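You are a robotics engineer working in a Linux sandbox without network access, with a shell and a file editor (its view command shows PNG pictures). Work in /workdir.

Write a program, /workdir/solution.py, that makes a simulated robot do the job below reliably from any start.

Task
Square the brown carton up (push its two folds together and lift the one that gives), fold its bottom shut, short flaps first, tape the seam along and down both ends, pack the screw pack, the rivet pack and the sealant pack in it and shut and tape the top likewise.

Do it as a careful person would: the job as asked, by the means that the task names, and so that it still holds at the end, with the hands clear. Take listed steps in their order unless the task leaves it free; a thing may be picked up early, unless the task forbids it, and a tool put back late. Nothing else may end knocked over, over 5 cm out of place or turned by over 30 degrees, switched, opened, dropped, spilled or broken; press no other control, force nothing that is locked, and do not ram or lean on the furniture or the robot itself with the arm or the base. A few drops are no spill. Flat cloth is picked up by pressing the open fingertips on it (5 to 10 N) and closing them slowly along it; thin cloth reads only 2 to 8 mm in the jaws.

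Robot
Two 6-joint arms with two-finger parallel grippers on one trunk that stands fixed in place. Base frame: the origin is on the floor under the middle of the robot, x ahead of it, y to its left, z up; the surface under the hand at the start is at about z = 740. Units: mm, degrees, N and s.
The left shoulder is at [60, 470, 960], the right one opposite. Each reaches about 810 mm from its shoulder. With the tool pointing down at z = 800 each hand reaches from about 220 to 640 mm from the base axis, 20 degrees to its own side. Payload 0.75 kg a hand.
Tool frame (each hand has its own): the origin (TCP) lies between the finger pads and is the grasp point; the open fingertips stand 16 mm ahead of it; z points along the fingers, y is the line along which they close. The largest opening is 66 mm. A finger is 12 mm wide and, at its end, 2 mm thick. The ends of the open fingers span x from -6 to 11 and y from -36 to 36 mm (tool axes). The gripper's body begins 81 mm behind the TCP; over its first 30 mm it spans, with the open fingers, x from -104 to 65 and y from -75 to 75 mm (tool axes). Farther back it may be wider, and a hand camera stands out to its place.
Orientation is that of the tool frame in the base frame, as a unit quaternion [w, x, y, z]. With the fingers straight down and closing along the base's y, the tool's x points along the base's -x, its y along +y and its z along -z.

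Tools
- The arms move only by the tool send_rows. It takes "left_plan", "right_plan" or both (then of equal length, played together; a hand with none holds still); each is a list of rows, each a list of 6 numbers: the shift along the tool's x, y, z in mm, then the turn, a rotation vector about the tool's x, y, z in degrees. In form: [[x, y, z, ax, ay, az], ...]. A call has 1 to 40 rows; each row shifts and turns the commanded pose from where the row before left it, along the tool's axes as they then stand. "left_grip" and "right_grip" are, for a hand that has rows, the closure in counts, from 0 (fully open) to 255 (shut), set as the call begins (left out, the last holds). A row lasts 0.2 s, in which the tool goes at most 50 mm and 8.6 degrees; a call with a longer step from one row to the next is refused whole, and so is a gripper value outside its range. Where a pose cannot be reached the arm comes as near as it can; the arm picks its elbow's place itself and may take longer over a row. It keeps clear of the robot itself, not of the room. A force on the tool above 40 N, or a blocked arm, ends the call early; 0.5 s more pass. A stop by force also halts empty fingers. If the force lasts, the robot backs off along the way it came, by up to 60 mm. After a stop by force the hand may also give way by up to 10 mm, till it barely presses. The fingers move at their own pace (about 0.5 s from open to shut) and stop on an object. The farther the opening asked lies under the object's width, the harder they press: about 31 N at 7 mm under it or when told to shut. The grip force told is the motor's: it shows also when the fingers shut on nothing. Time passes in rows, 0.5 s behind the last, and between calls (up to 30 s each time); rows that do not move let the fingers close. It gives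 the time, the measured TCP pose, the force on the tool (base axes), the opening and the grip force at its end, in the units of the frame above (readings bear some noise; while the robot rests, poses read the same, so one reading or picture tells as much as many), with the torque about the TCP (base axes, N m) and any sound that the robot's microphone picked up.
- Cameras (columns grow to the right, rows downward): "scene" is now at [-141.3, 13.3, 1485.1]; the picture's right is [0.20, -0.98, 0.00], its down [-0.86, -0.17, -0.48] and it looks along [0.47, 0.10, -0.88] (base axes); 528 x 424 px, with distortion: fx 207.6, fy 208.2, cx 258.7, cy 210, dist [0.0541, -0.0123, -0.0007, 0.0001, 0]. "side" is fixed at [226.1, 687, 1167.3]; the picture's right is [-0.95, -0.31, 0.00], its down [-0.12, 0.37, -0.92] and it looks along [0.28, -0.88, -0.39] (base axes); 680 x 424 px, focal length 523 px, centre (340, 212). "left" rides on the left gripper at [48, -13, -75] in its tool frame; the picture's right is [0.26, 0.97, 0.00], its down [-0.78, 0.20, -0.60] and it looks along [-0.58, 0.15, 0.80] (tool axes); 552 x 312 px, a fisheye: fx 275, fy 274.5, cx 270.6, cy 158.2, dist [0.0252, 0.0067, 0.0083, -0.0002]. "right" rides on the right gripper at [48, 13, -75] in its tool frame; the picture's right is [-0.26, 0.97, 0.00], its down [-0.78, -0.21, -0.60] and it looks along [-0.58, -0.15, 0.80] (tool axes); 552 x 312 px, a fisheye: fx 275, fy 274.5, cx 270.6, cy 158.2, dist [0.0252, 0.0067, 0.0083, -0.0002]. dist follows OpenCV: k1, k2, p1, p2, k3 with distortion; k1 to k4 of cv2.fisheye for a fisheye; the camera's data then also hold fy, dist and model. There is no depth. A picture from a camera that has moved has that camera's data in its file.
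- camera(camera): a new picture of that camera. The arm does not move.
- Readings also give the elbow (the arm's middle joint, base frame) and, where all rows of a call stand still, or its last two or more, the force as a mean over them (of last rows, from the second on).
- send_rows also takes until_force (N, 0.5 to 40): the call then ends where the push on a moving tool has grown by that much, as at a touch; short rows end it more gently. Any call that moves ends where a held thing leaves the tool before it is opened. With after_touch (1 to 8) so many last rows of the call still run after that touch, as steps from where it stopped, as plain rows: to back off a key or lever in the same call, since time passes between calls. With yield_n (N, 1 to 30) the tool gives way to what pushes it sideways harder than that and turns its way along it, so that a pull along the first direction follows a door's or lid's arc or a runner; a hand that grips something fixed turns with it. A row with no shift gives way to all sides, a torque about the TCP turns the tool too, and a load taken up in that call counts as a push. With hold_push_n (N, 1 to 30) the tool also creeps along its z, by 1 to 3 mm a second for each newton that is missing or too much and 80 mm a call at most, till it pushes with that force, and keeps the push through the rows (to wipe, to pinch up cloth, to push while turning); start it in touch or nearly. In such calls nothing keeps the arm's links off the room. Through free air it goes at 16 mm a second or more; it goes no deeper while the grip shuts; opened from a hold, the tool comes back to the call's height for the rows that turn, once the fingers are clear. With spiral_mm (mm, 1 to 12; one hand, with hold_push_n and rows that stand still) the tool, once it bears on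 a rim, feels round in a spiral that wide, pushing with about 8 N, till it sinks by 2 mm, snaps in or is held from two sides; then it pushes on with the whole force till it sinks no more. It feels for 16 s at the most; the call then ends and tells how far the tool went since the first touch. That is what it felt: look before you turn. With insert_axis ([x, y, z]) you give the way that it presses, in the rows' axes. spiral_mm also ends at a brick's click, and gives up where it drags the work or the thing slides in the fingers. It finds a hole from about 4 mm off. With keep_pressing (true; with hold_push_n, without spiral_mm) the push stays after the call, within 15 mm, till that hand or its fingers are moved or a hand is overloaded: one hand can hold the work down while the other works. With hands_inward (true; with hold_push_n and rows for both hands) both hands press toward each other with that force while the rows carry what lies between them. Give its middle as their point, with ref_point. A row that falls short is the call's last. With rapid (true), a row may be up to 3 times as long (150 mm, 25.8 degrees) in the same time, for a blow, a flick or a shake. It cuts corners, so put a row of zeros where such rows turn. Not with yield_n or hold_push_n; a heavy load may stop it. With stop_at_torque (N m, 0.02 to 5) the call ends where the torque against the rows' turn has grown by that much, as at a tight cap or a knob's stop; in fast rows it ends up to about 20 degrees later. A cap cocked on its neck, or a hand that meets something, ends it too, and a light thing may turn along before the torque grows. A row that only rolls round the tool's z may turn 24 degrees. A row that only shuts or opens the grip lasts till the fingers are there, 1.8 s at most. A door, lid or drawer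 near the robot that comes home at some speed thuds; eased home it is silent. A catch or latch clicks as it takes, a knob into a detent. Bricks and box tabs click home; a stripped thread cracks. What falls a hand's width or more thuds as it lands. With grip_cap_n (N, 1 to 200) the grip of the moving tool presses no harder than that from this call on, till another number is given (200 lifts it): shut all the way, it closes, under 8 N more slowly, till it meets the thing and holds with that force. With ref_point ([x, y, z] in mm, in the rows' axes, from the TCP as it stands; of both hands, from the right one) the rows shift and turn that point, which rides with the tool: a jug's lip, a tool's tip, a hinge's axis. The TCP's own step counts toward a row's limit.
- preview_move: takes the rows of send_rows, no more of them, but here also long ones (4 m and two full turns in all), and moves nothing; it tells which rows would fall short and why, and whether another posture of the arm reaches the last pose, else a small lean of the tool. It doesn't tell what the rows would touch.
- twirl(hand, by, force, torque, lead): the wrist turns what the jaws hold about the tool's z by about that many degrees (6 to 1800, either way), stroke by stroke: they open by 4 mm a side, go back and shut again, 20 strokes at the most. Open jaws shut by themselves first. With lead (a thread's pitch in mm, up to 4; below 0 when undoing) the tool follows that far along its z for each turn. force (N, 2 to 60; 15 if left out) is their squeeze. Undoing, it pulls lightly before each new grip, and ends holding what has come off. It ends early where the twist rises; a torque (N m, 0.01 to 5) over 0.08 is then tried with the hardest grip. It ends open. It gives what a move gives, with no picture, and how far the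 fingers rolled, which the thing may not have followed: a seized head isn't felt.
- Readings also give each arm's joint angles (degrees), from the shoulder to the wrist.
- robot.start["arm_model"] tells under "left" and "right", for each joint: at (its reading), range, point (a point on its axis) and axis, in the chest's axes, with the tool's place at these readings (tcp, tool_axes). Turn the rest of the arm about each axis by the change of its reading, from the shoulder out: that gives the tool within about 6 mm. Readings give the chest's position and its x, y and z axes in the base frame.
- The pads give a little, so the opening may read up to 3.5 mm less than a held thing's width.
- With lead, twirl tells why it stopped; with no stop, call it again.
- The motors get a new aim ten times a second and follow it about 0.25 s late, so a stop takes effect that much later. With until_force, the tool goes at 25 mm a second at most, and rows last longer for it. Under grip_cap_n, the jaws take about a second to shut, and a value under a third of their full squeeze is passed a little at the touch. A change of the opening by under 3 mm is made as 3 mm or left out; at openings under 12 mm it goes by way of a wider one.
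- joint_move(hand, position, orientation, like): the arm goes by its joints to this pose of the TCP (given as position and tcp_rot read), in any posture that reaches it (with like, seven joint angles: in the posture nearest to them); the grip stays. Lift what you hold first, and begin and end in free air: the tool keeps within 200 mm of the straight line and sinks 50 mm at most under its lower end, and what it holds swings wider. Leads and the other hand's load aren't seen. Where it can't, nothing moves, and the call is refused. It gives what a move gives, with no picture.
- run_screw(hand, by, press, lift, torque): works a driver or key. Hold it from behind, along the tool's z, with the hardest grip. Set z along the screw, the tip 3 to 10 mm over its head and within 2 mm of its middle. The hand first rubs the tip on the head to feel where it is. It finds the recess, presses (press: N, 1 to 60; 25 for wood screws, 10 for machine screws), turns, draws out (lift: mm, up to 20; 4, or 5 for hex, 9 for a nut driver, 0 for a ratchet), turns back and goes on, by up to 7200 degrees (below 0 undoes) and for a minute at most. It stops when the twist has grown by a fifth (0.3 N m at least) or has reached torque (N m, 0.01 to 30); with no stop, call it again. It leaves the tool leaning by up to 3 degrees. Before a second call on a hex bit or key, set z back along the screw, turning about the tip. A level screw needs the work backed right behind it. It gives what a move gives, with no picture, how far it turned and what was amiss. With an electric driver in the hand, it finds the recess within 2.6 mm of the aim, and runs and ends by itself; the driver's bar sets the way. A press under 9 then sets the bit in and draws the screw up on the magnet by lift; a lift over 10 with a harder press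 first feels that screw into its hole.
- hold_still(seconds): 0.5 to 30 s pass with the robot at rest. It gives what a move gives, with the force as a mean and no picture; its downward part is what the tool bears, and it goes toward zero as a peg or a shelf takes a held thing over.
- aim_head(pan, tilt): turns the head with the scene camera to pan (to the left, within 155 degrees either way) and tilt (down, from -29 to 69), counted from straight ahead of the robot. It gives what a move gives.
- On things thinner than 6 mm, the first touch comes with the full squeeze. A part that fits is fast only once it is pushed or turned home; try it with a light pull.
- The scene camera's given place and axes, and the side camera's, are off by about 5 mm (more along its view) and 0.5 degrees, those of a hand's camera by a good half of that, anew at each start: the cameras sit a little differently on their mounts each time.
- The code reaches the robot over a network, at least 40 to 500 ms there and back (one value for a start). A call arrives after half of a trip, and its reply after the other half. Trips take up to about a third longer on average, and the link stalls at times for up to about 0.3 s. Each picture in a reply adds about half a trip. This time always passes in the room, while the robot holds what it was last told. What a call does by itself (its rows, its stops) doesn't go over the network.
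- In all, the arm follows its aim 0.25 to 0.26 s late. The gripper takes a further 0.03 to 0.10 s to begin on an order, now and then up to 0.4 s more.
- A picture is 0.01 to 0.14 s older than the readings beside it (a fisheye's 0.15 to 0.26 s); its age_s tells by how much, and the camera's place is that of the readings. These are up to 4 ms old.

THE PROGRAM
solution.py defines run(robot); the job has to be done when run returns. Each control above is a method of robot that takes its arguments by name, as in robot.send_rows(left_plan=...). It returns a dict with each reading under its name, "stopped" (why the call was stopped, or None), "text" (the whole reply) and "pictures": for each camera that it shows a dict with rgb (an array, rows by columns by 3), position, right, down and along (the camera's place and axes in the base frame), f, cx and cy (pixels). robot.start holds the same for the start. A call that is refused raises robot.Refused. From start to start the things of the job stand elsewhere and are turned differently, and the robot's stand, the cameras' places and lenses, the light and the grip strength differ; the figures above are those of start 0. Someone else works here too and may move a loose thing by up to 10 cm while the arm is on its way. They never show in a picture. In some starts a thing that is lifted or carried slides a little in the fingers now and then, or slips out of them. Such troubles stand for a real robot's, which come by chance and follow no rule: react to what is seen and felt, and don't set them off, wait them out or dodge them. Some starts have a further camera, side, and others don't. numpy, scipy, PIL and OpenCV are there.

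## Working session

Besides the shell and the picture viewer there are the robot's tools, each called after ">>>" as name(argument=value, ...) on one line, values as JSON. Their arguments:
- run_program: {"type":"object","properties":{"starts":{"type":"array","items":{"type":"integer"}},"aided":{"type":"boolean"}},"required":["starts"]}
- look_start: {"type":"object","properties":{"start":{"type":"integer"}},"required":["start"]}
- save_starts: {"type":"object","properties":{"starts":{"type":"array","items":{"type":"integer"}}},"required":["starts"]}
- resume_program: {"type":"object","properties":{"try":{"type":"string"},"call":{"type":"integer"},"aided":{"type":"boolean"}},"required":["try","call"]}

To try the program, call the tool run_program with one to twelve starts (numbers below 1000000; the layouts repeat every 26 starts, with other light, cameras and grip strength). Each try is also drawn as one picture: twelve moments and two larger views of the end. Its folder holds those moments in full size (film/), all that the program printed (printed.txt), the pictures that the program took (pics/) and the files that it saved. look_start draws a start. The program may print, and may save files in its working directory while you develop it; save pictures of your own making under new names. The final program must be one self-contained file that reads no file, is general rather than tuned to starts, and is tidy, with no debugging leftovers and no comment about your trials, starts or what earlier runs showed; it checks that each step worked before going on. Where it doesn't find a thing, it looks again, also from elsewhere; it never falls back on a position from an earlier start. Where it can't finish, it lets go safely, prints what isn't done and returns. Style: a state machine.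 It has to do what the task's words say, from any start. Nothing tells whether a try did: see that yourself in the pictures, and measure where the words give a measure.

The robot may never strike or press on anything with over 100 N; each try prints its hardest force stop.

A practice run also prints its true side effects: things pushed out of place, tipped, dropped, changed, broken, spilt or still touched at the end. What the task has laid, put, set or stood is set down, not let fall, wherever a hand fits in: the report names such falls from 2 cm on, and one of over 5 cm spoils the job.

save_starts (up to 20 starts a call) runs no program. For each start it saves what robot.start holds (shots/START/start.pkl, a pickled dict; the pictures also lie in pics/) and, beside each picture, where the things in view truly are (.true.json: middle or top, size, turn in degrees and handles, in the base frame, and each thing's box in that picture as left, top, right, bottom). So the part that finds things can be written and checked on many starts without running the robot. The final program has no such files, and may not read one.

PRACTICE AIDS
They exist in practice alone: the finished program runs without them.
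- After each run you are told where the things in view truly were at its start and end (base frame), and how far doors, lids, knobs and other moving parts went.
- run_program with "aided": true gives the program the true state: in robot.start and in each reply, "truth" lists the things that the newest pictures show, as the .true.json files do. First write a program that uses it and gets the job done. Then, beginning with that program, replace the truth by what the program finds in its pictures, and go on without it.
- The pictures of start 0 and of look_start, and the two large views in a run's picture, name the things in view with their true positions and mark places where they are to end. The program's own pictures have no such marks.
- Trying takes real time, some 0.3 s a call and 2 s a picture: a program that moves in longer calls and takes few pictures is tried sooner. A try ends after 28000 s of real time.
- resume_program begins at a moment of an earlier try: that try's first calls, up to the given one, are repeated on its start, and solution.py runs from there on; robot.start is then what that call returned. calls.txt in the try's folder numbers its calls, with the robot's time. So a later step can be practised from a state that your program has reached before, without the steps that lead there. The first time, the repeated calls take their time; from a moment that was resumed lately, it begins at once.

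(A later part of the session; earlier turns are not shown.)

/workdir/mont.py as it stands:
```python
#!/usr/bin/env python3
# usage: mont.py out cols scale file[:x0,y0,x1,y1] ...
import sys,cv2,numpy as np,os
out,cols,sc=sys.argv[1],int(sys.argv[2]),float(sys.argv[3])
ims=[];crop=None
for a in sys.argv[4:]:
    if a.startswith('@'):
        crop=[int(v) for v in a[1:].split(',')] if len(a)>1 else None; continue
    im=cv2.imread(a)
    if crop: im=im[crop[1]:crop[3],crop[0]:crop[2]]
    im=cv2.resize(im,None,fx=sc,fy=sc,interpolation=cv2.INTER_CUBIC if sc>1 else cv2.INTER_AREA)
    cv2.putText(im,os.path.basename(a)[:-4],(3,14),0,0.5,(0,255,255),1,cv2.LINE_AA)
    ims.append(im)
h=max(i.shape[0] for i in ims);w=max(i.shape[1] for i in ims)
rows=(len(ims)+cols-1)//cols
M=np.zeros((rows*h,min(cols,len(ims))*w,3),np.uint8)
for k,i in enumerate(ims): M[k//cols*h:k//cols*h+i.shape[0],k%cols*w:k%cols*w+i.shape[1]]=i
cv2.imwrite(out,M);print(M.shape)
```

```bash
cd /workdir && ls && cat src/base.py src/arms.py
```

```text
dry.py
exp
last.sh
mont.py
pics
runs
shots
solution.py
src
start0
summ.py
v
import numpy as np
import cv2
from scipy.optimize import least_squares
from scipy.spatial.transform import Rotation

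X, Y, Z = np.eye(3)
HANDS = ("left", "right")


def vec(*a):
    return np.array(a, float)


def unit(v):
    v = np.asarray(v, float)
    return v / np.linalg.norm(v)


def turn(axis, degrees):
    x, y, z = unit(axis)
    K = np.array([[0, -z, y], [z, 0, -x], [-y, x, 0]])
    return np.eye(3) + sind(degrees) * K + (1 - cosd(degrees)) * (K @ K)


def rotvec(R):
    return np.degrees(Rotation.from_matrix(R).as_rotvec())


def from_rotvec(w):
    return Rotation.from_rotvec(np.radians(w)).as_matrix()


def wrap(a, period=360.0):
    return (a + period / 2) % period - period / 2


def sind(a):
    return np.sin(np.radians(a))


def cosd(a):
    return np.cos(np.radians(a))


def heading(v):
    return np.degrees(np.arctan2(v[1], v[0]))


def axes(z, x=None, y=None):
    """Orientation with the given z axis and its x (or y) axis as near as can be to the one given."""
    z = unit(z)
    y = unit(np.cross(z, x)) if y is None else unit(np.asarray(y) - z * (z @ np.asarray(y)))
    return np.column_stack([np.cross(y, z), y, z])


class Pose:
    def __init__(self, p=(0, 0, 0), R=None):
        self.p = np.array(p, float)
        self.R = np.eye(3) if R is None else np.array(R, float)

    def __matmul__(self, other):
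        if isinstance(other, Pose):
            return Pose(self.p + self.R @ other.p, self.R @ other.R)
        return np.asarray(other, float) @ self.R.T + self.p

    def __add__(self, shift):
        return Pose(self.p + shift, self.R)

    def inv(self):
        return Pose(-self.R.T @ self.p, self.R.T)

    def toward(self, other, share):
        return Pose(self.p + share * (other.p - self.p), self.R @ from_rotvec(share * rotvec(self.R.T @ other.R)))

    def about(self, point, axis, degrees):
        T = turn(axis, degrees)
        return Pose(point + T @ (self.p - point), T @ self.R)

    def back(self, mm):
        return Pose(self.p - mm * self.R[:, 2], self.R)


# ---------------------------------------------------------------- arm geometry

UPPER_ARM, UPPER_BEND, FOREARM, WRIST_TO_TCP = 305.9, 11.31, 300.0, 199.8
JOINT_LOW = vec(-175, -104, 2, -175, -105, -175)
JOINT_HIGH = vec(175, 70, 178, 175, 126, 175)
SHOULDER = {"left": vec(60, 470, 960), "right": vec(60, -470, 960)}
MIRROR = {"left": vec(-1, 1, 1, -1, 1, -1), "right": np.ones(6)}


def arm_points(hand, q):
    """Elbow, wrist and tool pose for six joint angles."""
    q = q * MIRROR[hand]
    R = turn(Z, q[0]) @ turn(Y, q[1])
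    elbow = SHOULDER[hand] + R @ turn(Y, UPPER_BEND) @ Z * UPPER_ARM
    R = R @ turn(Y, q[2])
    wrist = elbow + R[:, 2] * FOREARM
    R = R @ turn(Z, q[3]) @ turn(Y, q[4]) @ turn(Z, q[5])
    return elbow, wrist, Pose(wrist + R[:, 2] * WRIST_TO_TCP, R)


def postures(hand, pose):
    """Both wrist postures that put the tool at a pose; none if it is out of reach."""
    w = pose.p - pose.R[:, 2] * WRIST_TO_TCP - SHOULDER[hand]
    d = np.linalg.norm(w)
    if not 40 < d < UPPER_ARM + FOREARM:
        return []
    q1 = heading(w)
    at_shoulder = np.degrees(np.arccos((UPPER_ARM ** 2 + d * d - FOREARM ** 2) / (2 * UPPER_ARM * d)))
    at_elbow = np.degrees(np.arccos((d * d - UPPER_ARM ** 2 - FOREARM ** 2) / (2 * UPPER_ARM * FOREARM)))
    q2 = np.degrees(np.arctan2(np.hypot(w[0], w[1]), w[2])) - at_shoulder - UPPER_BEND
    q3 = at_elbow + UPPER_BEND
    M = (turn(Z, q1) @ turn(Y, q2 + q3)).T @ pose.R
    q5 = np.degrees(np.arccos(np.clip(M[2, 2], -1, 1)))
    q4, q6 = heading(M[:, 2]), heading((-M[2, 0], M[2, 1]))
    return [vec(q1, q2, q3, q4, q5, q6) * MIRROR[hand],
            vec(q1, q2, q3, wrap(q4 + 180), -q5, wrap(q6 + 180)) * MIRROR[hand]]
# ---------------------------------------------------------------- moving the arms

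OPEN, SHUT = 66.0, 0.0
PARK = vec(0, -15, 85, 0, 95, 0)
FINGERTIP = vec(3, 0, 16)
MOST_GIVE = 7.0


class Trouble(Exception):
    """A step cannot be done as planned."""


def tip_at(point, R):
    """Tool pose that puts the middle between the fingertips at a point."""
    return Pose(np.asarray(point, float) - R @ FINGERTIP, R)


class Arms:
    """Moves the tools to true poses: the joints' zero errors are taken out of commands and readings."""

    def __init__(self, robot):
        self.robot = robot
        self.zero = {h: np.zeros(6) for h in HANDS}
        self.read(robot.start)
        self.command = dict(self.reading)

    def read(self, reply):
        self.reading = {h: Pose(reply[h + "_position"], Rotation.from_quat(np.roll(reply[h + "_tcp_rot"], -1)).as_matrix())
                        for h in HANDS}
        self.angles = {h: np.delete(np.array(reply[h + "_joint angles"], float), 2) for h in HANDS}
        self.force = {h: np.array(reply.get(h + "_mean force", reply[h + "_contact_force"]), float) for h in HANDS}
        self.width = {h: reply[h + "_gripper_width"] for h in HANDS}

    def joints(self, hand, read_pose=None):
        """True joint angles of a pose as the motors read it (by default, of the commanded one)."""
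        q = self.angles[hand]
        options = postures(hand, read_pose or self.command[hand]) or [q]
        return min((q + wrap(o - q) for o in options), key=lambda o: np.abs(o - q).sum()) + self.zero[hand]

    def at(self, hand):
        return arm_points(hand, self.joints(hand, self.reading[hand]))[2]

    def aim(self, hand):
        return arm_points(hand, self.joints(hand))[2]

    def solve(self, hand, pose, near, margin=1.0):
        """The joint angles within their ranges that reach a pose and are nearest to `near`; None if there are none."""
        options = [wrap(q - self.zero[hand]) for q in postures(hand, pose)]
        options = [q + self.zero[hand] for q in options if (q > JOINT_LOW + margin).all() and (q < JOINT_HIGH - margin).all()]
        return min(options, key=lambda q: np.abs(q - near).sum(), default=None)

    def trace(self, paths, step, swing):
        """Joint angles, row by row, that take the hands through their waypoints together.

        A pose is approached along a straight line, a set of joint angles by turning the joints evenly."""
        now = {h: self.joints(h) for h in paths}
        rows = {h: [] for h in paths}
        for k in range(max(len(path) for path in paths.values())):
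            goals = {h: path[min(k, len(path) - 1)] for h, path in paths.items()}
            begin = {h: arm_points(h, now[h])[2] for h in paths}
            count = 1
            while True:
                leg, worst = {}, 0.0
                for h, goal in goals.items():
                    leg[h], q, before = [], now[h], begin[h]
                    for share in np.arange(1, count + 1) / count:
                        if isinstance(goal, Pose):
                            pose = begin[h].toward(goal, share)
                            after = self.solve(h, pose, q)
                            if after is None or count > 60 and np.abs(after - q).max() > 60:
                                raise Trouble(f"the {h} hand cannot get to {goal.p.round()}")
                        else:
                            after = now[h] + share * (goal - now[h])
                            pose = arm_points(h, after)[2]
                        worst = max(worst, np.linalg.norm(pose.p - before.p) / step, np.abs(after - q).max() / 15,
                                    np.linalg.norm(rotvec(before.R.T @ pose.R)) / swing)
                        leg[h].append(after)
                        q, before = after, pose
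                if worst <= 1.02:
                    break
                count = int(np.ceil(count * worst))
            for h in paths:
                rows[h] += leg[h]
                now[h] = leg[h][-1]
        return rows

    def move(self, step=35.0, swing=8.0, grip=None, wait=0, options=None, **paths):
        """Sends the hands along their waypoints; `grip` gives openings in mm. False if the move was cut short."""
        paths = {h: p if isinstance(p, list) else [p] for h, p in paths.items()}
        arguments = dict(options or {})
        for h, opening in (grip or {}).items():
            arguments[h + "_grip"] = int(round(255 * (1 - opening / OPEN)))
            paths.setdefault(h, [self.joints(h)])
        rows = {h: r + r[-1:] * wait for h, r in self.trace(paths, step, swing).items()}
        for first in range(0, max(len(r) for r in rows.values()), 40):
            poses = {h: [self.command[h]] + [arm_points(h, q - self.zero[h])[2] for q in r[first:first + 40]]
                     for h, r in rows.items()}
            for h, line in poses.items():
                steps = [a.inv() @ b for a, b in zip(line, line[1:])]
                arguments[h + "_plan"] = [[*s.p.tolist(), *rotvec(s.R).tolist()] for s in steps]
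            reply = self.robot.send_rows(**arguments)
            self.read(reply)
            cut_short = bool(reply["stopped"]) or "out of reach" in reply["text"]
            for h, line in poses.items():
                if not cut_short:
                    self.command[h] = line[-1]
                elif "row's line" in reply["text"]:
                    fine = [a.toward(b, s) for a, b in zip(line, line[1:]) for s in np.linspace(0, 1, 11)]
                    self.command[h] = min(fine, key=lambda p: np.linalg.norm(p.p - self.reading[h].p))
                else:
                    self.command[h] = self.reading[h]
            if cut_short:
                return False
        return True

    def steer(self, **paths):
        """Takes the hands through close waypoints under load: what the soft joints give way is added to each next command."""
        for k in range(max(len(path) for path in paths.values())):
            goals = {}
            for h, path in paths.items():
                now = self.joints(h, self.reading[h])
                q = self.solve(h, path[min(k, len(path) - 1)], now)
                if q is None:
                    raise Trouble(f"the {h} hand cannot follow its path")
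                goals[h] = q + np.clip(self.joints(h) - now, -MOST_GIVE, MOST_GIVE)
                goals[h][2] = max(goals[h][2], UPPER_BEND + 8)
            if not self.move(step=12, swing=5, **goals):
                return False
        return True

    def touch(self, hand, shift, force=9.0):
        """Creeps along a shift; True if something was met on the way."""
        return not self.move(step=3.0, options={"until_force": force}, **{hand: self.aim(hand) + shift})

    def settle(self, hand):
        """In free air: commands the present aim anew as a whole pose, so that no error of earlier stops is left in it."""
        pose, q = self.command[hand], self.joints(hand) - self.zero[hand]
        try:
            self.read(self.robot.joint_move(hand=hand, position=pose.p.tolist(), like=np.insert(q, 2, 0.0).tolist(),
                                            orientation=np.roll(Rotation.from_matrix(pose.R).as_quat(), 1).tolist()))
        except self.robot.Refused:
            pass
```

```bash
cd /workdir && cat src/job.py exp/dev.py && cat dry.py last.sh
```

```text
# ---------------------------------------------------------------- the job

def in_clear_view(pixels):
    """Which pixels of a hand camera's picture lie beside the fingers."""
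    u, v = pixels[..., 0], pixels[..., 1]
    return (np.abs(u - 275) < 265) & (v > 8) & (v < 304) & ((v < 80) | (np.abs(u - 272) < 60 + 0.2 * v))


class Job:
    def __init__(self, robot):
        self.robot = robot
        self.arms = Arms(robot)
        self.mount, self.scene_error = dict(MOUNT), np.zeros(6)
        self.flat = None

    def look(self, camera):
        view = View(self.robot.camera(camera=camera)["pictures"][camera])
        view.pose = nudge(view.pose, self.scene_error) if camera == "scene" else self.arms.at(camera) @ self.mount[camera]
        return view

    def park(self, *hands):
        self.arms.move(step=45, **{h: PARK for h in hands})

    def survey(self):
        self.robot.aim_head(pan=-20, tilt=50)
        self.park(*HANDS)
        self.flat = search_flat(self.look("scene"))
        return self.calibrate

    def viewpoints(self, hand):
        """Joint angles from which a hand's camera sees the flat carton, each as unlike the ones before as can be."""
        view, middle = View(self.robot.start["pictures"][hand]), self.flat @ FLAT_MIDDLE
        found, random = [], np.random.default_rng(0)
        for *eye, roll, nod in random.uniform((220, -560, 1020, 0, 4), (520, 160, 1180, 360, 18), (1500, 5)):
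            tool = Pose(eye, axes(middle - eye, x=turn(Z, roll) @ X)) @ MOUNT[hand].inv()
            tool = tool.about(vec(*eye), tool.R[:, 1], -nod)
            q = self.arms.solve(hand, tool, PARK, margin=12)
            if q is None or q[4] < 25 or abs(q[3]) > 70 or abs(q[5]) > 120 or tool.p[0] > 520:
                continue
            view.pose = tool @ MOUNT[hand]
            seen = in_clear_view(view.project(self.flat @ FLAT_TOP.points)).mean()
            found.append((np.linalg.norm(middle - eye) / 600 - seen, q))
        found, chosen = [q for _, q in sorted(found, key=lambda f: f[0])[:60]], []
        while found and len(chosen) < 9:
            chosen.append(max(found, key=lambda q: min((np.abs((q - c) * (2, 1, 1, 1, 1, 0.5)).sum() for c in chosen), default=0)))
        return sorted(chosen[:6], key=lambda q: q[5]) + chosen[6:]

    def calibrate(self):
        fit = Calibration(self.look("scene"), self.flat)
        for hand in HANDS:
            for q in self.viewpoints(hand):
                self.arms.move(step=45, **{hand: q})
                fit.add(hand, self.arms.joints(hand, self.arms.reading[hand]), self.look(hand))
                if sum(shot[0] == hand for shot in fit.shots) == 6:
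                    break
            self.park(hand)
        log(np.array(fit.solve()), fit.zero, fit.flat.p)
        self.arms.zero, self.mount, self.scene_error, self.flat = fit.zero, fit.mount, fit.scene_error, fit.flat
# loads the sources into one namespace
import sys, pickle, json, os, glob
ORDER=open('/workdir/src/ORDER').read().split()
for _n in ORDER: exec(compile(open(f'/workdir/src/{_n}.py').read(),f'/workdir/src/{_n}.py','exec'))
np.set_printoptions(precision=1,suppress=True,linewidth=200)
def log(*a):
    with open('log.txt','a') as f: print(*a,file=f)
def short(n): return ''.join('K' if w=='back' else w[0] for w in n.split())
class Proxy:
    """counts and logs the calls, keeps pictures with the calibrated state"""
    def __init__(s,robot): s.r=robot; s.start=robot.start; s.Refused=robot.Refused; s.n=0; s.job=None; s.seen={}; s.quiet=False
    def __getattr__(s,name):
        def call(**kw):
            r=getattr(s.r,name)(**kw); s.n+=1; j=s.job
            if name=='camera':
                c=kw['camera']; p=r['pictures'][c]; T=r.get('truth') or []
                T={t['name'].replace('brown carton ',''):t for t in (T['things'] if isinstance(T,dict) else T)}; s.seen.update(T)
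                cv2.imwrite(f'p{s.n:03d}_{c}.png',np.asarray(p['rgb'])[:,:,::-1])
                pickle.dump(dict(pic=p,truth=T,cam=c,at={h:j.arms.at(h) for h in HANDS},q={h:j.arms.joints(h,j.arms.reading[h]) for h in HANDS},w=j.arms.width,state=state(j)[0]),open(f'p{s.n:03d}_{c}.pkl','wb'))
            elif name=='send_rows':
                s.seen={}; a=j.arms; o=f"#{s.n} t{r['clock']:.0f}"; a.read(r)
                for h in HANDS:
                    if h+'_plan' not in kw: continue
                    c=a.command[h]
                    for row in kw[h+'_plan']: c=nudge(c,row)
                    if not r['stopped']: open('joints.txt','a').write(json.dumps([h,s.n,a.joints(h,c).tolist(),a.joints(h,a.reading[h]).tolist(),a.zero[h].tolist(),list(r[h+'_contact_force']),list(r[h+'_torque'])])+'\n')
                    o+=f" {h[0].upper()}{a.at(h).p.round()} e{(a.reading[h].p-c.p).round()} a{np.linalg.norm(rotvec(c.R.T@a.reading[h].R)):.0f} F{a.force[h].round()} w{a.width[h]}"
                ex=[l.replace('the force on the tool ','').split('; the comm')[0].replace('approached as far as the arm can','').replace(' (1 is at the shoulder)','') for l in r['text'].split('\n') if not l.startswith(('clock','left_','right_','chest','head','left joints','right joints','stops so far'))]
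                if ex or not s.quiet: log(' '.join(o.replace('. ',' ').replace('.]',']').replace('-0 ','0 ').split()).replace('[ ','['),*ex)
            return r
        return call
def state(j): return {k:v for k,v in j.__dict__.items() if k not in('robot','arms')},{k:v for k,v in j.arms.__dict__.items() if k in('zero','command','angles')}
def begin(robot,resume=None):
    P=Proxy(robot); j=Job(P); P.job=j
    if resume:
        P.n,(a,b)=pickle.load(open(glob.glob(f'/workdir/runs/{resume[0]}*/ck_{resume[1]}.pkl')[0],'rb')); j.__dict__.update(a); j.arms.__dict__.update(b)
    return j
def mark(j,name=''):
    j.arms.read(j.robot.hold_still(seconds=0.5)); pickle.dump((j.robot.n,state(j)),open(f'ck_{j.robot.n}.pkl','wb')); log('== checkpoint',j.robot.n,name)
def peek(j,*cams):
    for c in cams: j.robot.camera(camera=c)
    tell(j)
def tell(j):
    o=f'   truth@{j.robot.n}:'
    for n,t in sorted(j.robot.seen.items()):
        if 'now' in t and (abs(t['now'])>2.5 and short(n)!='Kw'): o+=f" {short(n)}={t['now']:.0f}"
        elif n in('brown carton','red tape gun'): o+=f" [{n.split()[-1]} {' '.join(str(int(x)) for x in t['centre'])} y{t['yaw']:.0f} t{t['tilt']:.0f}]"
    log(o)
def load(f):
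    d=pickle.load(open(f,'rb')); v=View(d['pic']); c=d['cam']; s=d['state']
    if c=='scene': v.pose=nudge(v.pose,s['scene_error'])
    elif c!='side': v.pose=d['at'][c]@s['mount'][c]
    return v,d
def aim_cam(j,hand,eye,at,nod=8,near=None):
    best=None
    for roll in range(0,360,10):
        T=Pose(eye,axes(vec(*at)-eye,x=turn(Z,roll)@X))@MOUNT[hand].inv(); T=T.about(vec(*eye),T.R[:,1],-nod)
        q=j.arms.solve(hand,T,PARK,margin=8)
        if q is None or q[4]<15: continue
        c=np.abs(q-PARK).sum()-T.p[2]
        if best is None or c<best[0]: best=(c,q)
    return best[1]
def true_box(j,cam='scene'):
    "frame of the standing carton from the truth: centre on the bench, x along the seam to the right; and the wall angle"
    peek(j,cam); S=j.robot.seen; f=vec(*S['brown carton']['centre'])-3*X; yaw=S['brown carton']['yaw']
    th=next((S[k]['now'] for k in('left wall','right wall') if k in S),90)
    return on_bench(*f[:2],yaw)@Pose((0,86.8,0)),th
#!/usr/bin/env python3
# kinematic dry run of solution.py: prints the joint angles after each move with -v
import sys,os,runpy; sys.path.insert(0,'/workdir/exp'); os.makedirs('/tmp/dry',exist_ok=True); os.chdir('/tmp/dry'); open('log.txt','w')
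import dev; from dev import *
class Fake:
    Refused=KeyError
    def __init__(s):
        s.start=pickle.load(open('/workdir/shots/75/start.pkl' if os.path.exists('/workdir/shots/75') else '/workdir/shots/23/start.pkl','rb')); s.a=Arms(s); s.t=0
    def reply(s,**k):
        r=dict(s.start,text='',stopped=None,clock=s.t)
        for h in HANDS:
            c=s.a.command[h]; q=s.a.angles[h]
            r.update({h+'_position':c.p,h+'_tcp_rot':np.roll(Rotation.from_matrix(c.R).as_quat(),1),h+'_joint angles':np.insert(q,2,0),h+'_gripper_width':s.a.width[h]})
        return r
    def send_rows(s,**k):
        o=''
        for h in HANDS:
            if h+'_grip' in k: s.a.width[h]=66*(1-k[h+'_grip']/255)
            Q=[]
            for row in k.get(h+'_plan',[]):
                s.a.command[h]=nudge(s.a.command[h],row); s.a.angles[h]=s.a.joints(h); Q.append(s.a.angles[h])
            if Q: Q=np.array(Q); n=len(Q); o+=f' {h[0]} {s.a.command[h].p.round()} {Q[-1].round()} |J5|>{np.abs(Q[:,4]).min():.0f}'
        s.t+=n*.2+.7
        if '-v' in sys.argv: print(f't{s.t:.0f}',' '.join(o.replace('.','').split()))
        return s.reply()
    def camera(s,camera):
        r=s.reply(); r['pictures']=dict(r['pictures']); r['pictures'].setdefault(camera,r['pictures']['scene']); r['truth']=s.truth; return r
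    def __getattr__(s,n): return s.reply
F=Fake(); b=dev.begin
def begin(robot,resume=None):
    F.truth=[]
    if resume: F.truth=[t for f in sorted(glob.glob(f'/workdir/runs/{resume[0]}*/p[0-9]*.pkl')) if int(f.split('/p')[-1][:3])<=resume[1] for t in pickle.load(open(f,'rb'))['truth'].values()]
    j=b(robot,resume); F.a.command=dict(j.arms.command); F.a.angles=dict(j.arms.angles)
    for h in HANDS: F.a.angles[h]=F.a.joints(h)
    j.arms.read(F.reply()); return j
dev.begin=begin
runpy.run_path('/workdir/solution.py')['run'](F); print('dry ok, time',round(F.t))
#!/bin/bash
# show the log of the newest run and make a montage of its pictures: last.sh cols scale [glob]
cd $(ls -d /workdir/runs/*/ | sort | tail -1); pwd; cut -c1-${W:-230} log.txt
python3 -c "import cv2,numpy;cv2.imwrite(\"/workdir/v/a.png\",numpy.zeros((8,8,3),numpy.uint8))"; [ -n "$1" ] && /workdir/mont.py /workdir/v/a.png $1 $2 $4 ${3:-p[0-9]*.png}
```

```bash
cd /workdir && cat runs/018*/solution.py; echo ------; cat runs/020*/solution.py; echo -----; cat exp/geo.py; ls runs/017*/ | head -30
```

```text
import sys; sys.path.insert(0,'/workdir/exp')
from dev import *
ROLLER=vec(141.5,-51,29)
def run(robot):
    j=begin(robot,('010',33)); a=j.arms
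    G=on_bench(443,-568,16); al=30
    grasp=Pose((-62,-17.6,27),axes((sind(al),0,-cosd(al)),x=-X)); j.grasp=grasp
    T=G@grasp
    L=tip_at((420,-80,746),axes((.3,-.4,-1),x=-X))
    a.move(right=a.solve('right',T.back(80),PARK),left=a.solve('left',L+60*Z,PARK),grip=dict(right=50,left=60))
    a.move(right=T,left=L-0*Z if 0 else L+(-8*Z),step=12); a.move(grip=dict(right=0),wait=3); peek(j,'side','right')
    a.move(right=T+120*Z,step=12); peek(j,'side','right')
    def gun(p,lean,d=-X):
        R=axes(np.cross(Z,d),x=-cosd(lean)*Z-sind(lean)*d); return Pose(vec(*p)-R@ROLLER,R)@grasp
    a.move(right=T+260*Z)
    a.move(right=gun((530,-300,860),45),step=20,swing=5); peek(j,'side','right'); log(a.angles['right'])
    mark(j)
    a.move(right=gun((530,-300,760),45),step=8); peek(j,'side','right')
    for x in (480,400):
        a.move(right=gun((x,-300,760),45),step=8); peek(j,'side')
    mark(j)
    a.move(right=gun((370,-300,830),45),step=8); peek(j,'side')
    a.move(right=gun((390,-300,840),30),step=8); peek(j,'side')
    a.move(right=gun((390,-300,850),0),step=8); peek(j,'side')
    a.move(right=gun((390,-300,880),-10),step=8); peek(j,'side','right')
------
import sys; sys.path.insert(0,'/workdir/exp')
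from dev import *
ROLLER=vec(141.5,-51,29)
def run(robot):
    j=begin(robot,('018',46)); a=j.arms
    al=38
    grasp=Pose((-62,-17.6,27),axes((sind(al),0,-cosd(al)),x=-X))
    def gun(p,lean,d=-X):
        R=axes(np.cross(Z,d),x=-cosd(lean)*Z-sind(lean)*d); return Pose(vec(*p)-R@ROLLER,R)@grasp
    a.move(left=a.aim('left')+60*Z); j.park('left')
    a.move(right=gun((440,-115,800),15),step=20)
    for z in (755,735):
        a.move(right=gun((440,-115,z),15),step=8); peek(j,'side')
    for x in (410,350):
        a.move(right=gun((x,-115,740),15),step=8); peek(j,'side')
    mark(j)
    a.move(right=gun((340,-115,830),25),step=8); peek(j,'side')
    a.move(right=gun((330,-115,830),-20),step=8); peek(j,'side')
    a.move(right=gun((330,-200,830),-50),step=12); peek(j,'side')
    a.move(right=[gun((380,-280,800),-60),gun((380,-280,735),-60),gun((320,-280,735),-60),gun((320,-280,800),-60)],step=12); peek(j,'side')
-----
# offline geometry: hand and carton models, clearances, drawing
import sys; sys.path.insert(0,'/workdir/exp')
from dev import *
import itertools
def hexa(a,b):
    "two rectangles (z,x0,x1,y0,y1)"
    return np.array([(x,y,r[0]) for r in (a,b) for x in r[1:3] for y in r[3:5]],float)
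def boxp(P,h): return P@(np.array([(x,y,z) for z in(-1,1) for x in(-1,1) for y in(-1,1)])*vec(*h))
EDGES=[(i,k) for i in range(8) for k in range(i) if bin(i^k).count('1')==1]
def hand_parts(hand,w):
    P={}; g=w/2
    for s,n in((1,'+'),(-1,'-')):
        r=[(16,-2,10,s*g,s*(g+2)),(-21,-14,17,s*(g+3.7),s*(g+15.5)),(-72,-24,26,s*(g+8),s*(g+34))]
        P['tip'+n]=hexa(r[0],r[1]); P['fing'+n]=hexa(r[1],r[2])
    P['rail']=hexa((-77,-30,30,-62,62),(-98,-32,32,-62,62))
    P['motor']=hexa((-98,-36,20,-22,22),(-135,-36,20,-22,22))
    P['d405']=boxp(Pose((-87.4,0,-115),turn(Y,25)),(21,21,13))
    P['arm405']=hexa((-112,-70,-36,-15,15),(-140,-80,-36,-15,15))
    P['eye']=boxp(MOUNT[hand]@Pose((0,0,-10)),(12,12,10))
    P['wrist']=hexa((-135,-25,25,-28,28),(-215,-25,25,-28,28))
    return P
def cloud(c,n=5):
    t=np.linspace(0,1,n); W=np.array([[(a if i&4 else 1-a)*(b if i&2 else 1-b)*(d if i&1 else 1-d) for i in range(8)] for a in t for b in t for d in t]); return W@c
def carton_parts(B,th=90,**fl):
    "B: centre of tube; x along long wall, y to the top flaps, z front->back wall. fl: lb rb fb Kb lt rt ft Kt flap angles"
    e=vec(cosd(th),0,sind(th)); n=vec(sind(th),0,-cosd(th)); P={}
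    for k,c,al,out,L,piv in(('f',-85*e,X,-Z,120,50.4),('K',85*e,X,Z,120,50.4),('l',-120*X,e,-n,85,46.8),('r',120*X,e,n,85,46.8)):
        W=Pose(c+1.8*out,np.column_stack([np.cross(Y,out),Y,out])); P[k+'w']=(B@W,vec(L,piv,1.8))
        for s,m in((-1,'b'),(1,'t')):
            P[k+m]=(B@W@Pose((0,s*piv,0),turn(X,-s*fl.get(k+m,0)))@Pose((0,s*43,0)),vec(L-3,43,1.8))
    return P
def sdf(pts,box):
    d=np.abs(box[0].inv()@pts)-box[1]; return np.linalg.norm(np.maximum(d,0),axis=1)+np.minimum(d.max(1),0)
def clear(hand,T,w,parts,lim=12,skip=()):
    o=[]
    for n,c in hand_parts(hand,w).items():
        if n.rstrip('+-') in skip: continue
        p=T@cloud(c,7); d,k=min([(sdf(p,b).min(),k) for k,b in parts.items()]+[(p[:,2].min()-740,'bench'),(sdf(p,(Pose((-300,0,800)),vec(500,900,33))).min(),'table')])
        if d<lim: o.append(f'{n}/{k}:{d:.0f}')
    return ' '.join(o)
def wire(img,v,c,col,k=1):
    for i,m in EDGES:
        P=c[i]+np.linspace(0,1,8)[:,None]*(c[m]-c[i]); ok=((P-v.pose.p)@v.pose.R[:,2])>5
        if ok.sum()>1: cv2.polylines(img,[((v.project(P[ok])+.5)*k*16-8).astype(np.int32)],False,col,1,cv2.LINE_AA,4)
def big(v,k,gamma=1): return cv2.resize((255*(v.rgb[:,:,::-1]/255.)**gamma).astype(np.uint8),None,fx=k,fy=k,interpolation=cv2.INTER_CUBIC)
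def rect(v,P,x0,x1,y0,y1,k=4,grid=10):
    x,y=np.meshgrid(np.arange(x0,x1,1/k),np.arange(y1,y0,-1/k)); px=v.project(P@np.stack([x,y,0*x],-1)).astype(np.float32)
    im=cv2.remap(np.ascontiguousarray(v.rgb[:,:,::-1]),px[...,0],px[...,1],cv2.INTER_CUBIC)
    for gx in range(int(np.ceil(x0/grid))*grid,x1,grid):
        for gy in range(int(np.ceil(y0/grid))*grid,y1,grid): cv2.circle(im,(int((gx-x0)*k),int((y1-gy)*k)),1,(0,255,0) if gx%50 or gy%50 else (255,0,255),-1)
        if gx%(2*grid)==0: cv2.putText(im,str(gx),(int((gx-x0)*k)-10,12),0,.4,(0,255,255))
    for gy in range(int(np.ceil(y0/grid/2))*2*grid,y1,2*grid): cv2.putText(im,str(gy),(0,int((y1-gy)*k)+4),0,.4,(0,255,255))
    return im
from scipy.spatial import ConvexHull
def gap(A,B,n=6):
    "least distance between two dicts of convex corner sets (approx)"
    best=(1e9,'')
    for a,ca in A.items():
        p=cloud(ca,n) if len(ca)==8 else ca
        for b,cb in B.items():
            if np.linalg.norm(ca.mean(0)-cb.mean(0))>260: continue
            E=ConvexHull(cb).equations; best=min(best,((p@E[:,:3].T+E[:,3]).max(1).min().round(),a+'/'+b))
    return best
def placed(hand,T,w): return {k:T@c for k,c in hand_parts(hand,w).items()}
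calls.txt
film
film.png
log.txt
p035_right.pkl
p035_right.png
p037_right.pkl
p037_right.png
p039_right.pkl
p039_right.png
p041_right.pkl
p041_right.png
p043_right.pkl
p043_right.png
p045_right.pkl
p045_right.png
pics
printed.txt
solution.py
```

View /workdir/start0/pics/000_scene.png

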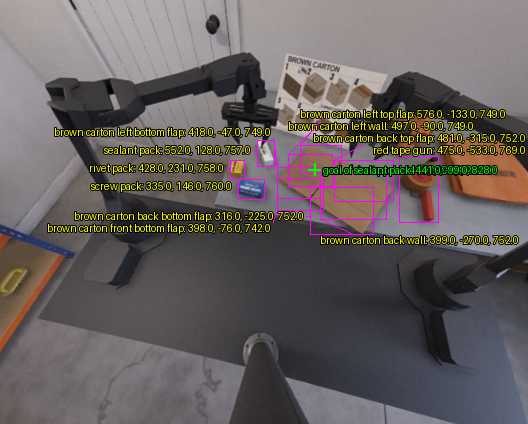

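```bash
cd /workdir && ./mont.py v/a.png 2 1.4 runs/017*/p035_right.png runs/017*/p039_right.png runs/017*/p043_right.png runs/017*/p045_right.png; ls runs/036*/ ; tail -20 runs/036*/log.txt; cat exp/fold4.py
```

```text
(874, 1546, 3)
calls.txt
ck_193.pkl
ck_212.pkl
ck_220.pkl
film
film.png
joints.txt
log.txt
p182_scene.pkl
p182_scene.png
p187_scene.pkl
p187_scene.png
p189_scene.pkl
p189_scene.png
p192_scene.pkl
p192_scene.png
p198_scene.pkl
p198_scene.png
p200_scene.pkl
p200_scene.png
p204_scene.pkl
p204_scene.png
p207_scene.pkl
p207_scene.png
p211_scene.pkl
p211_scene.png
p215_scene.pkl
p215_scene.png
p218_scene.pkl
p218_scene.png
p219_side.pkl
p219_side.png
pics
printed.txt
solution.py
#201 t286 R[387 -243 974] e[3 0 -2] a1 F[7 1 0] w2.7
#202 t288 R[386 -243 975] e[2 0 -1] a1 F[0 0 -0] w29.6
#203 t290 R[394 -305 978] e[-2 2 2] a1 F[-4 0 0] w29.6
   truth@204: Kbf=64 [carton 341 -163 877 y-79 t90] fbf=30 lbf=88 lw=89 rbf=89 rw=89
#205 t292 R[367 -247 1013] e[-1 -3 0] a1 F[1 -1 -0] w0.0
#206 t296 R[428 -226 955] e[6 8 47] a6 F[-8 -7 35] w0.0
   truth@207: Kbf=67 Ktf=12 [carton 362 -157 875 y-75 t90] fbf=75 ftf=-12 lbf=89 lw=89 rbf=89 rw=89
#208 t297 L[460 -44 955] e[-8 -6 -21] a26 F[0 1 2] w2.7 stopped in row 5 (right hand): passed its limit at 41 N (the readings are from after the stop)
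#209 t298 L[461 -44 961] e[1 1 7] a1 F[1 1 5] w28.5
#210 t300 L[441 15 945] e[-2 -4 -9] a1 F[4 -4 -3] w29.6
   truth@211: Kbf=38 [carton 362 -158 876 y-73 t90] fbf=74 lbf=88 lw=91 rbf=89 rw=91
== checkpoint 212 
#213 t305 L[458 -38 1007] e[-3 2 -6] a1 F[-7 8 -2] w65.7
#214 t309 L[435 -56 947] e[17 -1 46] a6 F[1 4 24] w65.0
   truth@215: Kbf=87 [carton 362 -164 876 y-72 t90] fbf=90 lbf=90 lw=91 rbf=90 rw=91
#216 t310 R[419 -233 1066] e[-2 1 38] a5 F[0 1 -2] w0.0
#217 t314 R[358 -480 1192] e[-15 -11 17] a7 F[0 1 -1] w0.0
   truth@218: Kbf=87 [carton 362 -164 876 y-72 t90] fbf=90 lbf=90 lw=91 rbf=90 rw=91
   truth@219: Kbf=87 [carton 362 -164 876 y-72 t90] fbf=90 lbf=90 lw=91 rbf=90 rw=91
== checkpoint 220 
import sys; sys.path.insert(0,'/workdir/exp')
from geo import *
def run(robot):
    j=begin(robot,('035',181)); a=j.arms
    def here():
        nonlocal H
        j.box=true_box(j)[0]; H=j.box+183.2*Z; assert abs(j.robot.seen['brown carton']['tilt']-90)<12
    H=None; here()
    def G(s,phi,x,r,t,dz=0,eye=-X): return H@Pose((0,s*86.8,3.6+dz),turn(X,s*phi))@Pose((x,0,r),axes((-sind(t),0,-cosd(t)),x=eye))
    def Q(x,y,h,t=35): return H@tip_at((x,y,h),axes((sind(t),0,-cosd(t)),x=-X))
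    Bk=lambda f,dz=0:G(1,f,-88,60,-72,dz)
    F=lambda f,dz=0:G(-1,f,88,60,62,dz)
    a.move(left=[Q(-90,0,30,40),Q(-150,10,55,50),a.solve('left',Bk(46)+-65*H.R[:,0],vec(45,30,90,-40,-30,0))],step=20); a.move(grip=dict(left=30)); a.steer(left=[Bk(46)+-55*H.R[:,0]])
    a.steer(left=[Bk(46)]); peek(j,'scene'); a.move(grip=dict(left=0),wait=3); here()
    T=a.at('right').back(6); a.move(grip=dict(right=18),right=T,wait=1); a.move(right=[T+90*H.R[:,0],T+120*H.R[:,0]+60*Z],step=20); here(); mark(j)
    a.move(right=a.solve('right',F(0).back(70)+30*Z,vec(0,0,110,60,80,60)),grip=dict(right=36))
    a.move(right=[F(0).back(55)+10*Z,F(0)],step=15); a.steer(right=[F(0)]); a.move(grip=dict(right=0),wait=3); here()
    a.move(right=[F(f,-6) for f in (20,40,67)],left=Bk(67,-6),swing=4); here()
    a.move(right=F(35),swing=4); a.move(grip=dict(right=30),wait=1); a.move(right=a.aim('right')+65*H.R[:,0],step=15); here()
    arc=lambda s,x,f,r,t,dy=0,press=0:Q(x,s*(86.8-r*sind(f)+6*cosd(f))+dy,3.6+r*cosd(f)+4*sind(f)-press,t)
    a.move(right=[arc(-1,135,15,85,-35),arc(-1,75,15,75,-30)],grip=dict(right=0))
    a.move(right=[arc(-1,75,f,68,-30,0,p) for f,p in ((35,0),(55,8),(75,18),(90,35))],step=10); here()
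    a.move(left=Bk(35),swing=4); a.move(grip=dict(left=30),wait=1); a.move(left=a.aim('left')+-65*H.R[:,0],step=15); here(); mark(j)
    a.move(left=[a.solve('left',arc(1,-150,12,85,42,-33),PARK),arc(1,-75,12,72,40,-33)],grip=dict(left=66))
    a.move(left=[arc(1,-75,f,r,35,-33,p) for f,p,r in ((35,0,62),(55,10,58),(75,25,55),(90,45,53))],step=10); here()
    a.move(right=a.aim('right')+120*Z); j.park('right'); here(); peek(j,'side'); mark(j)
```

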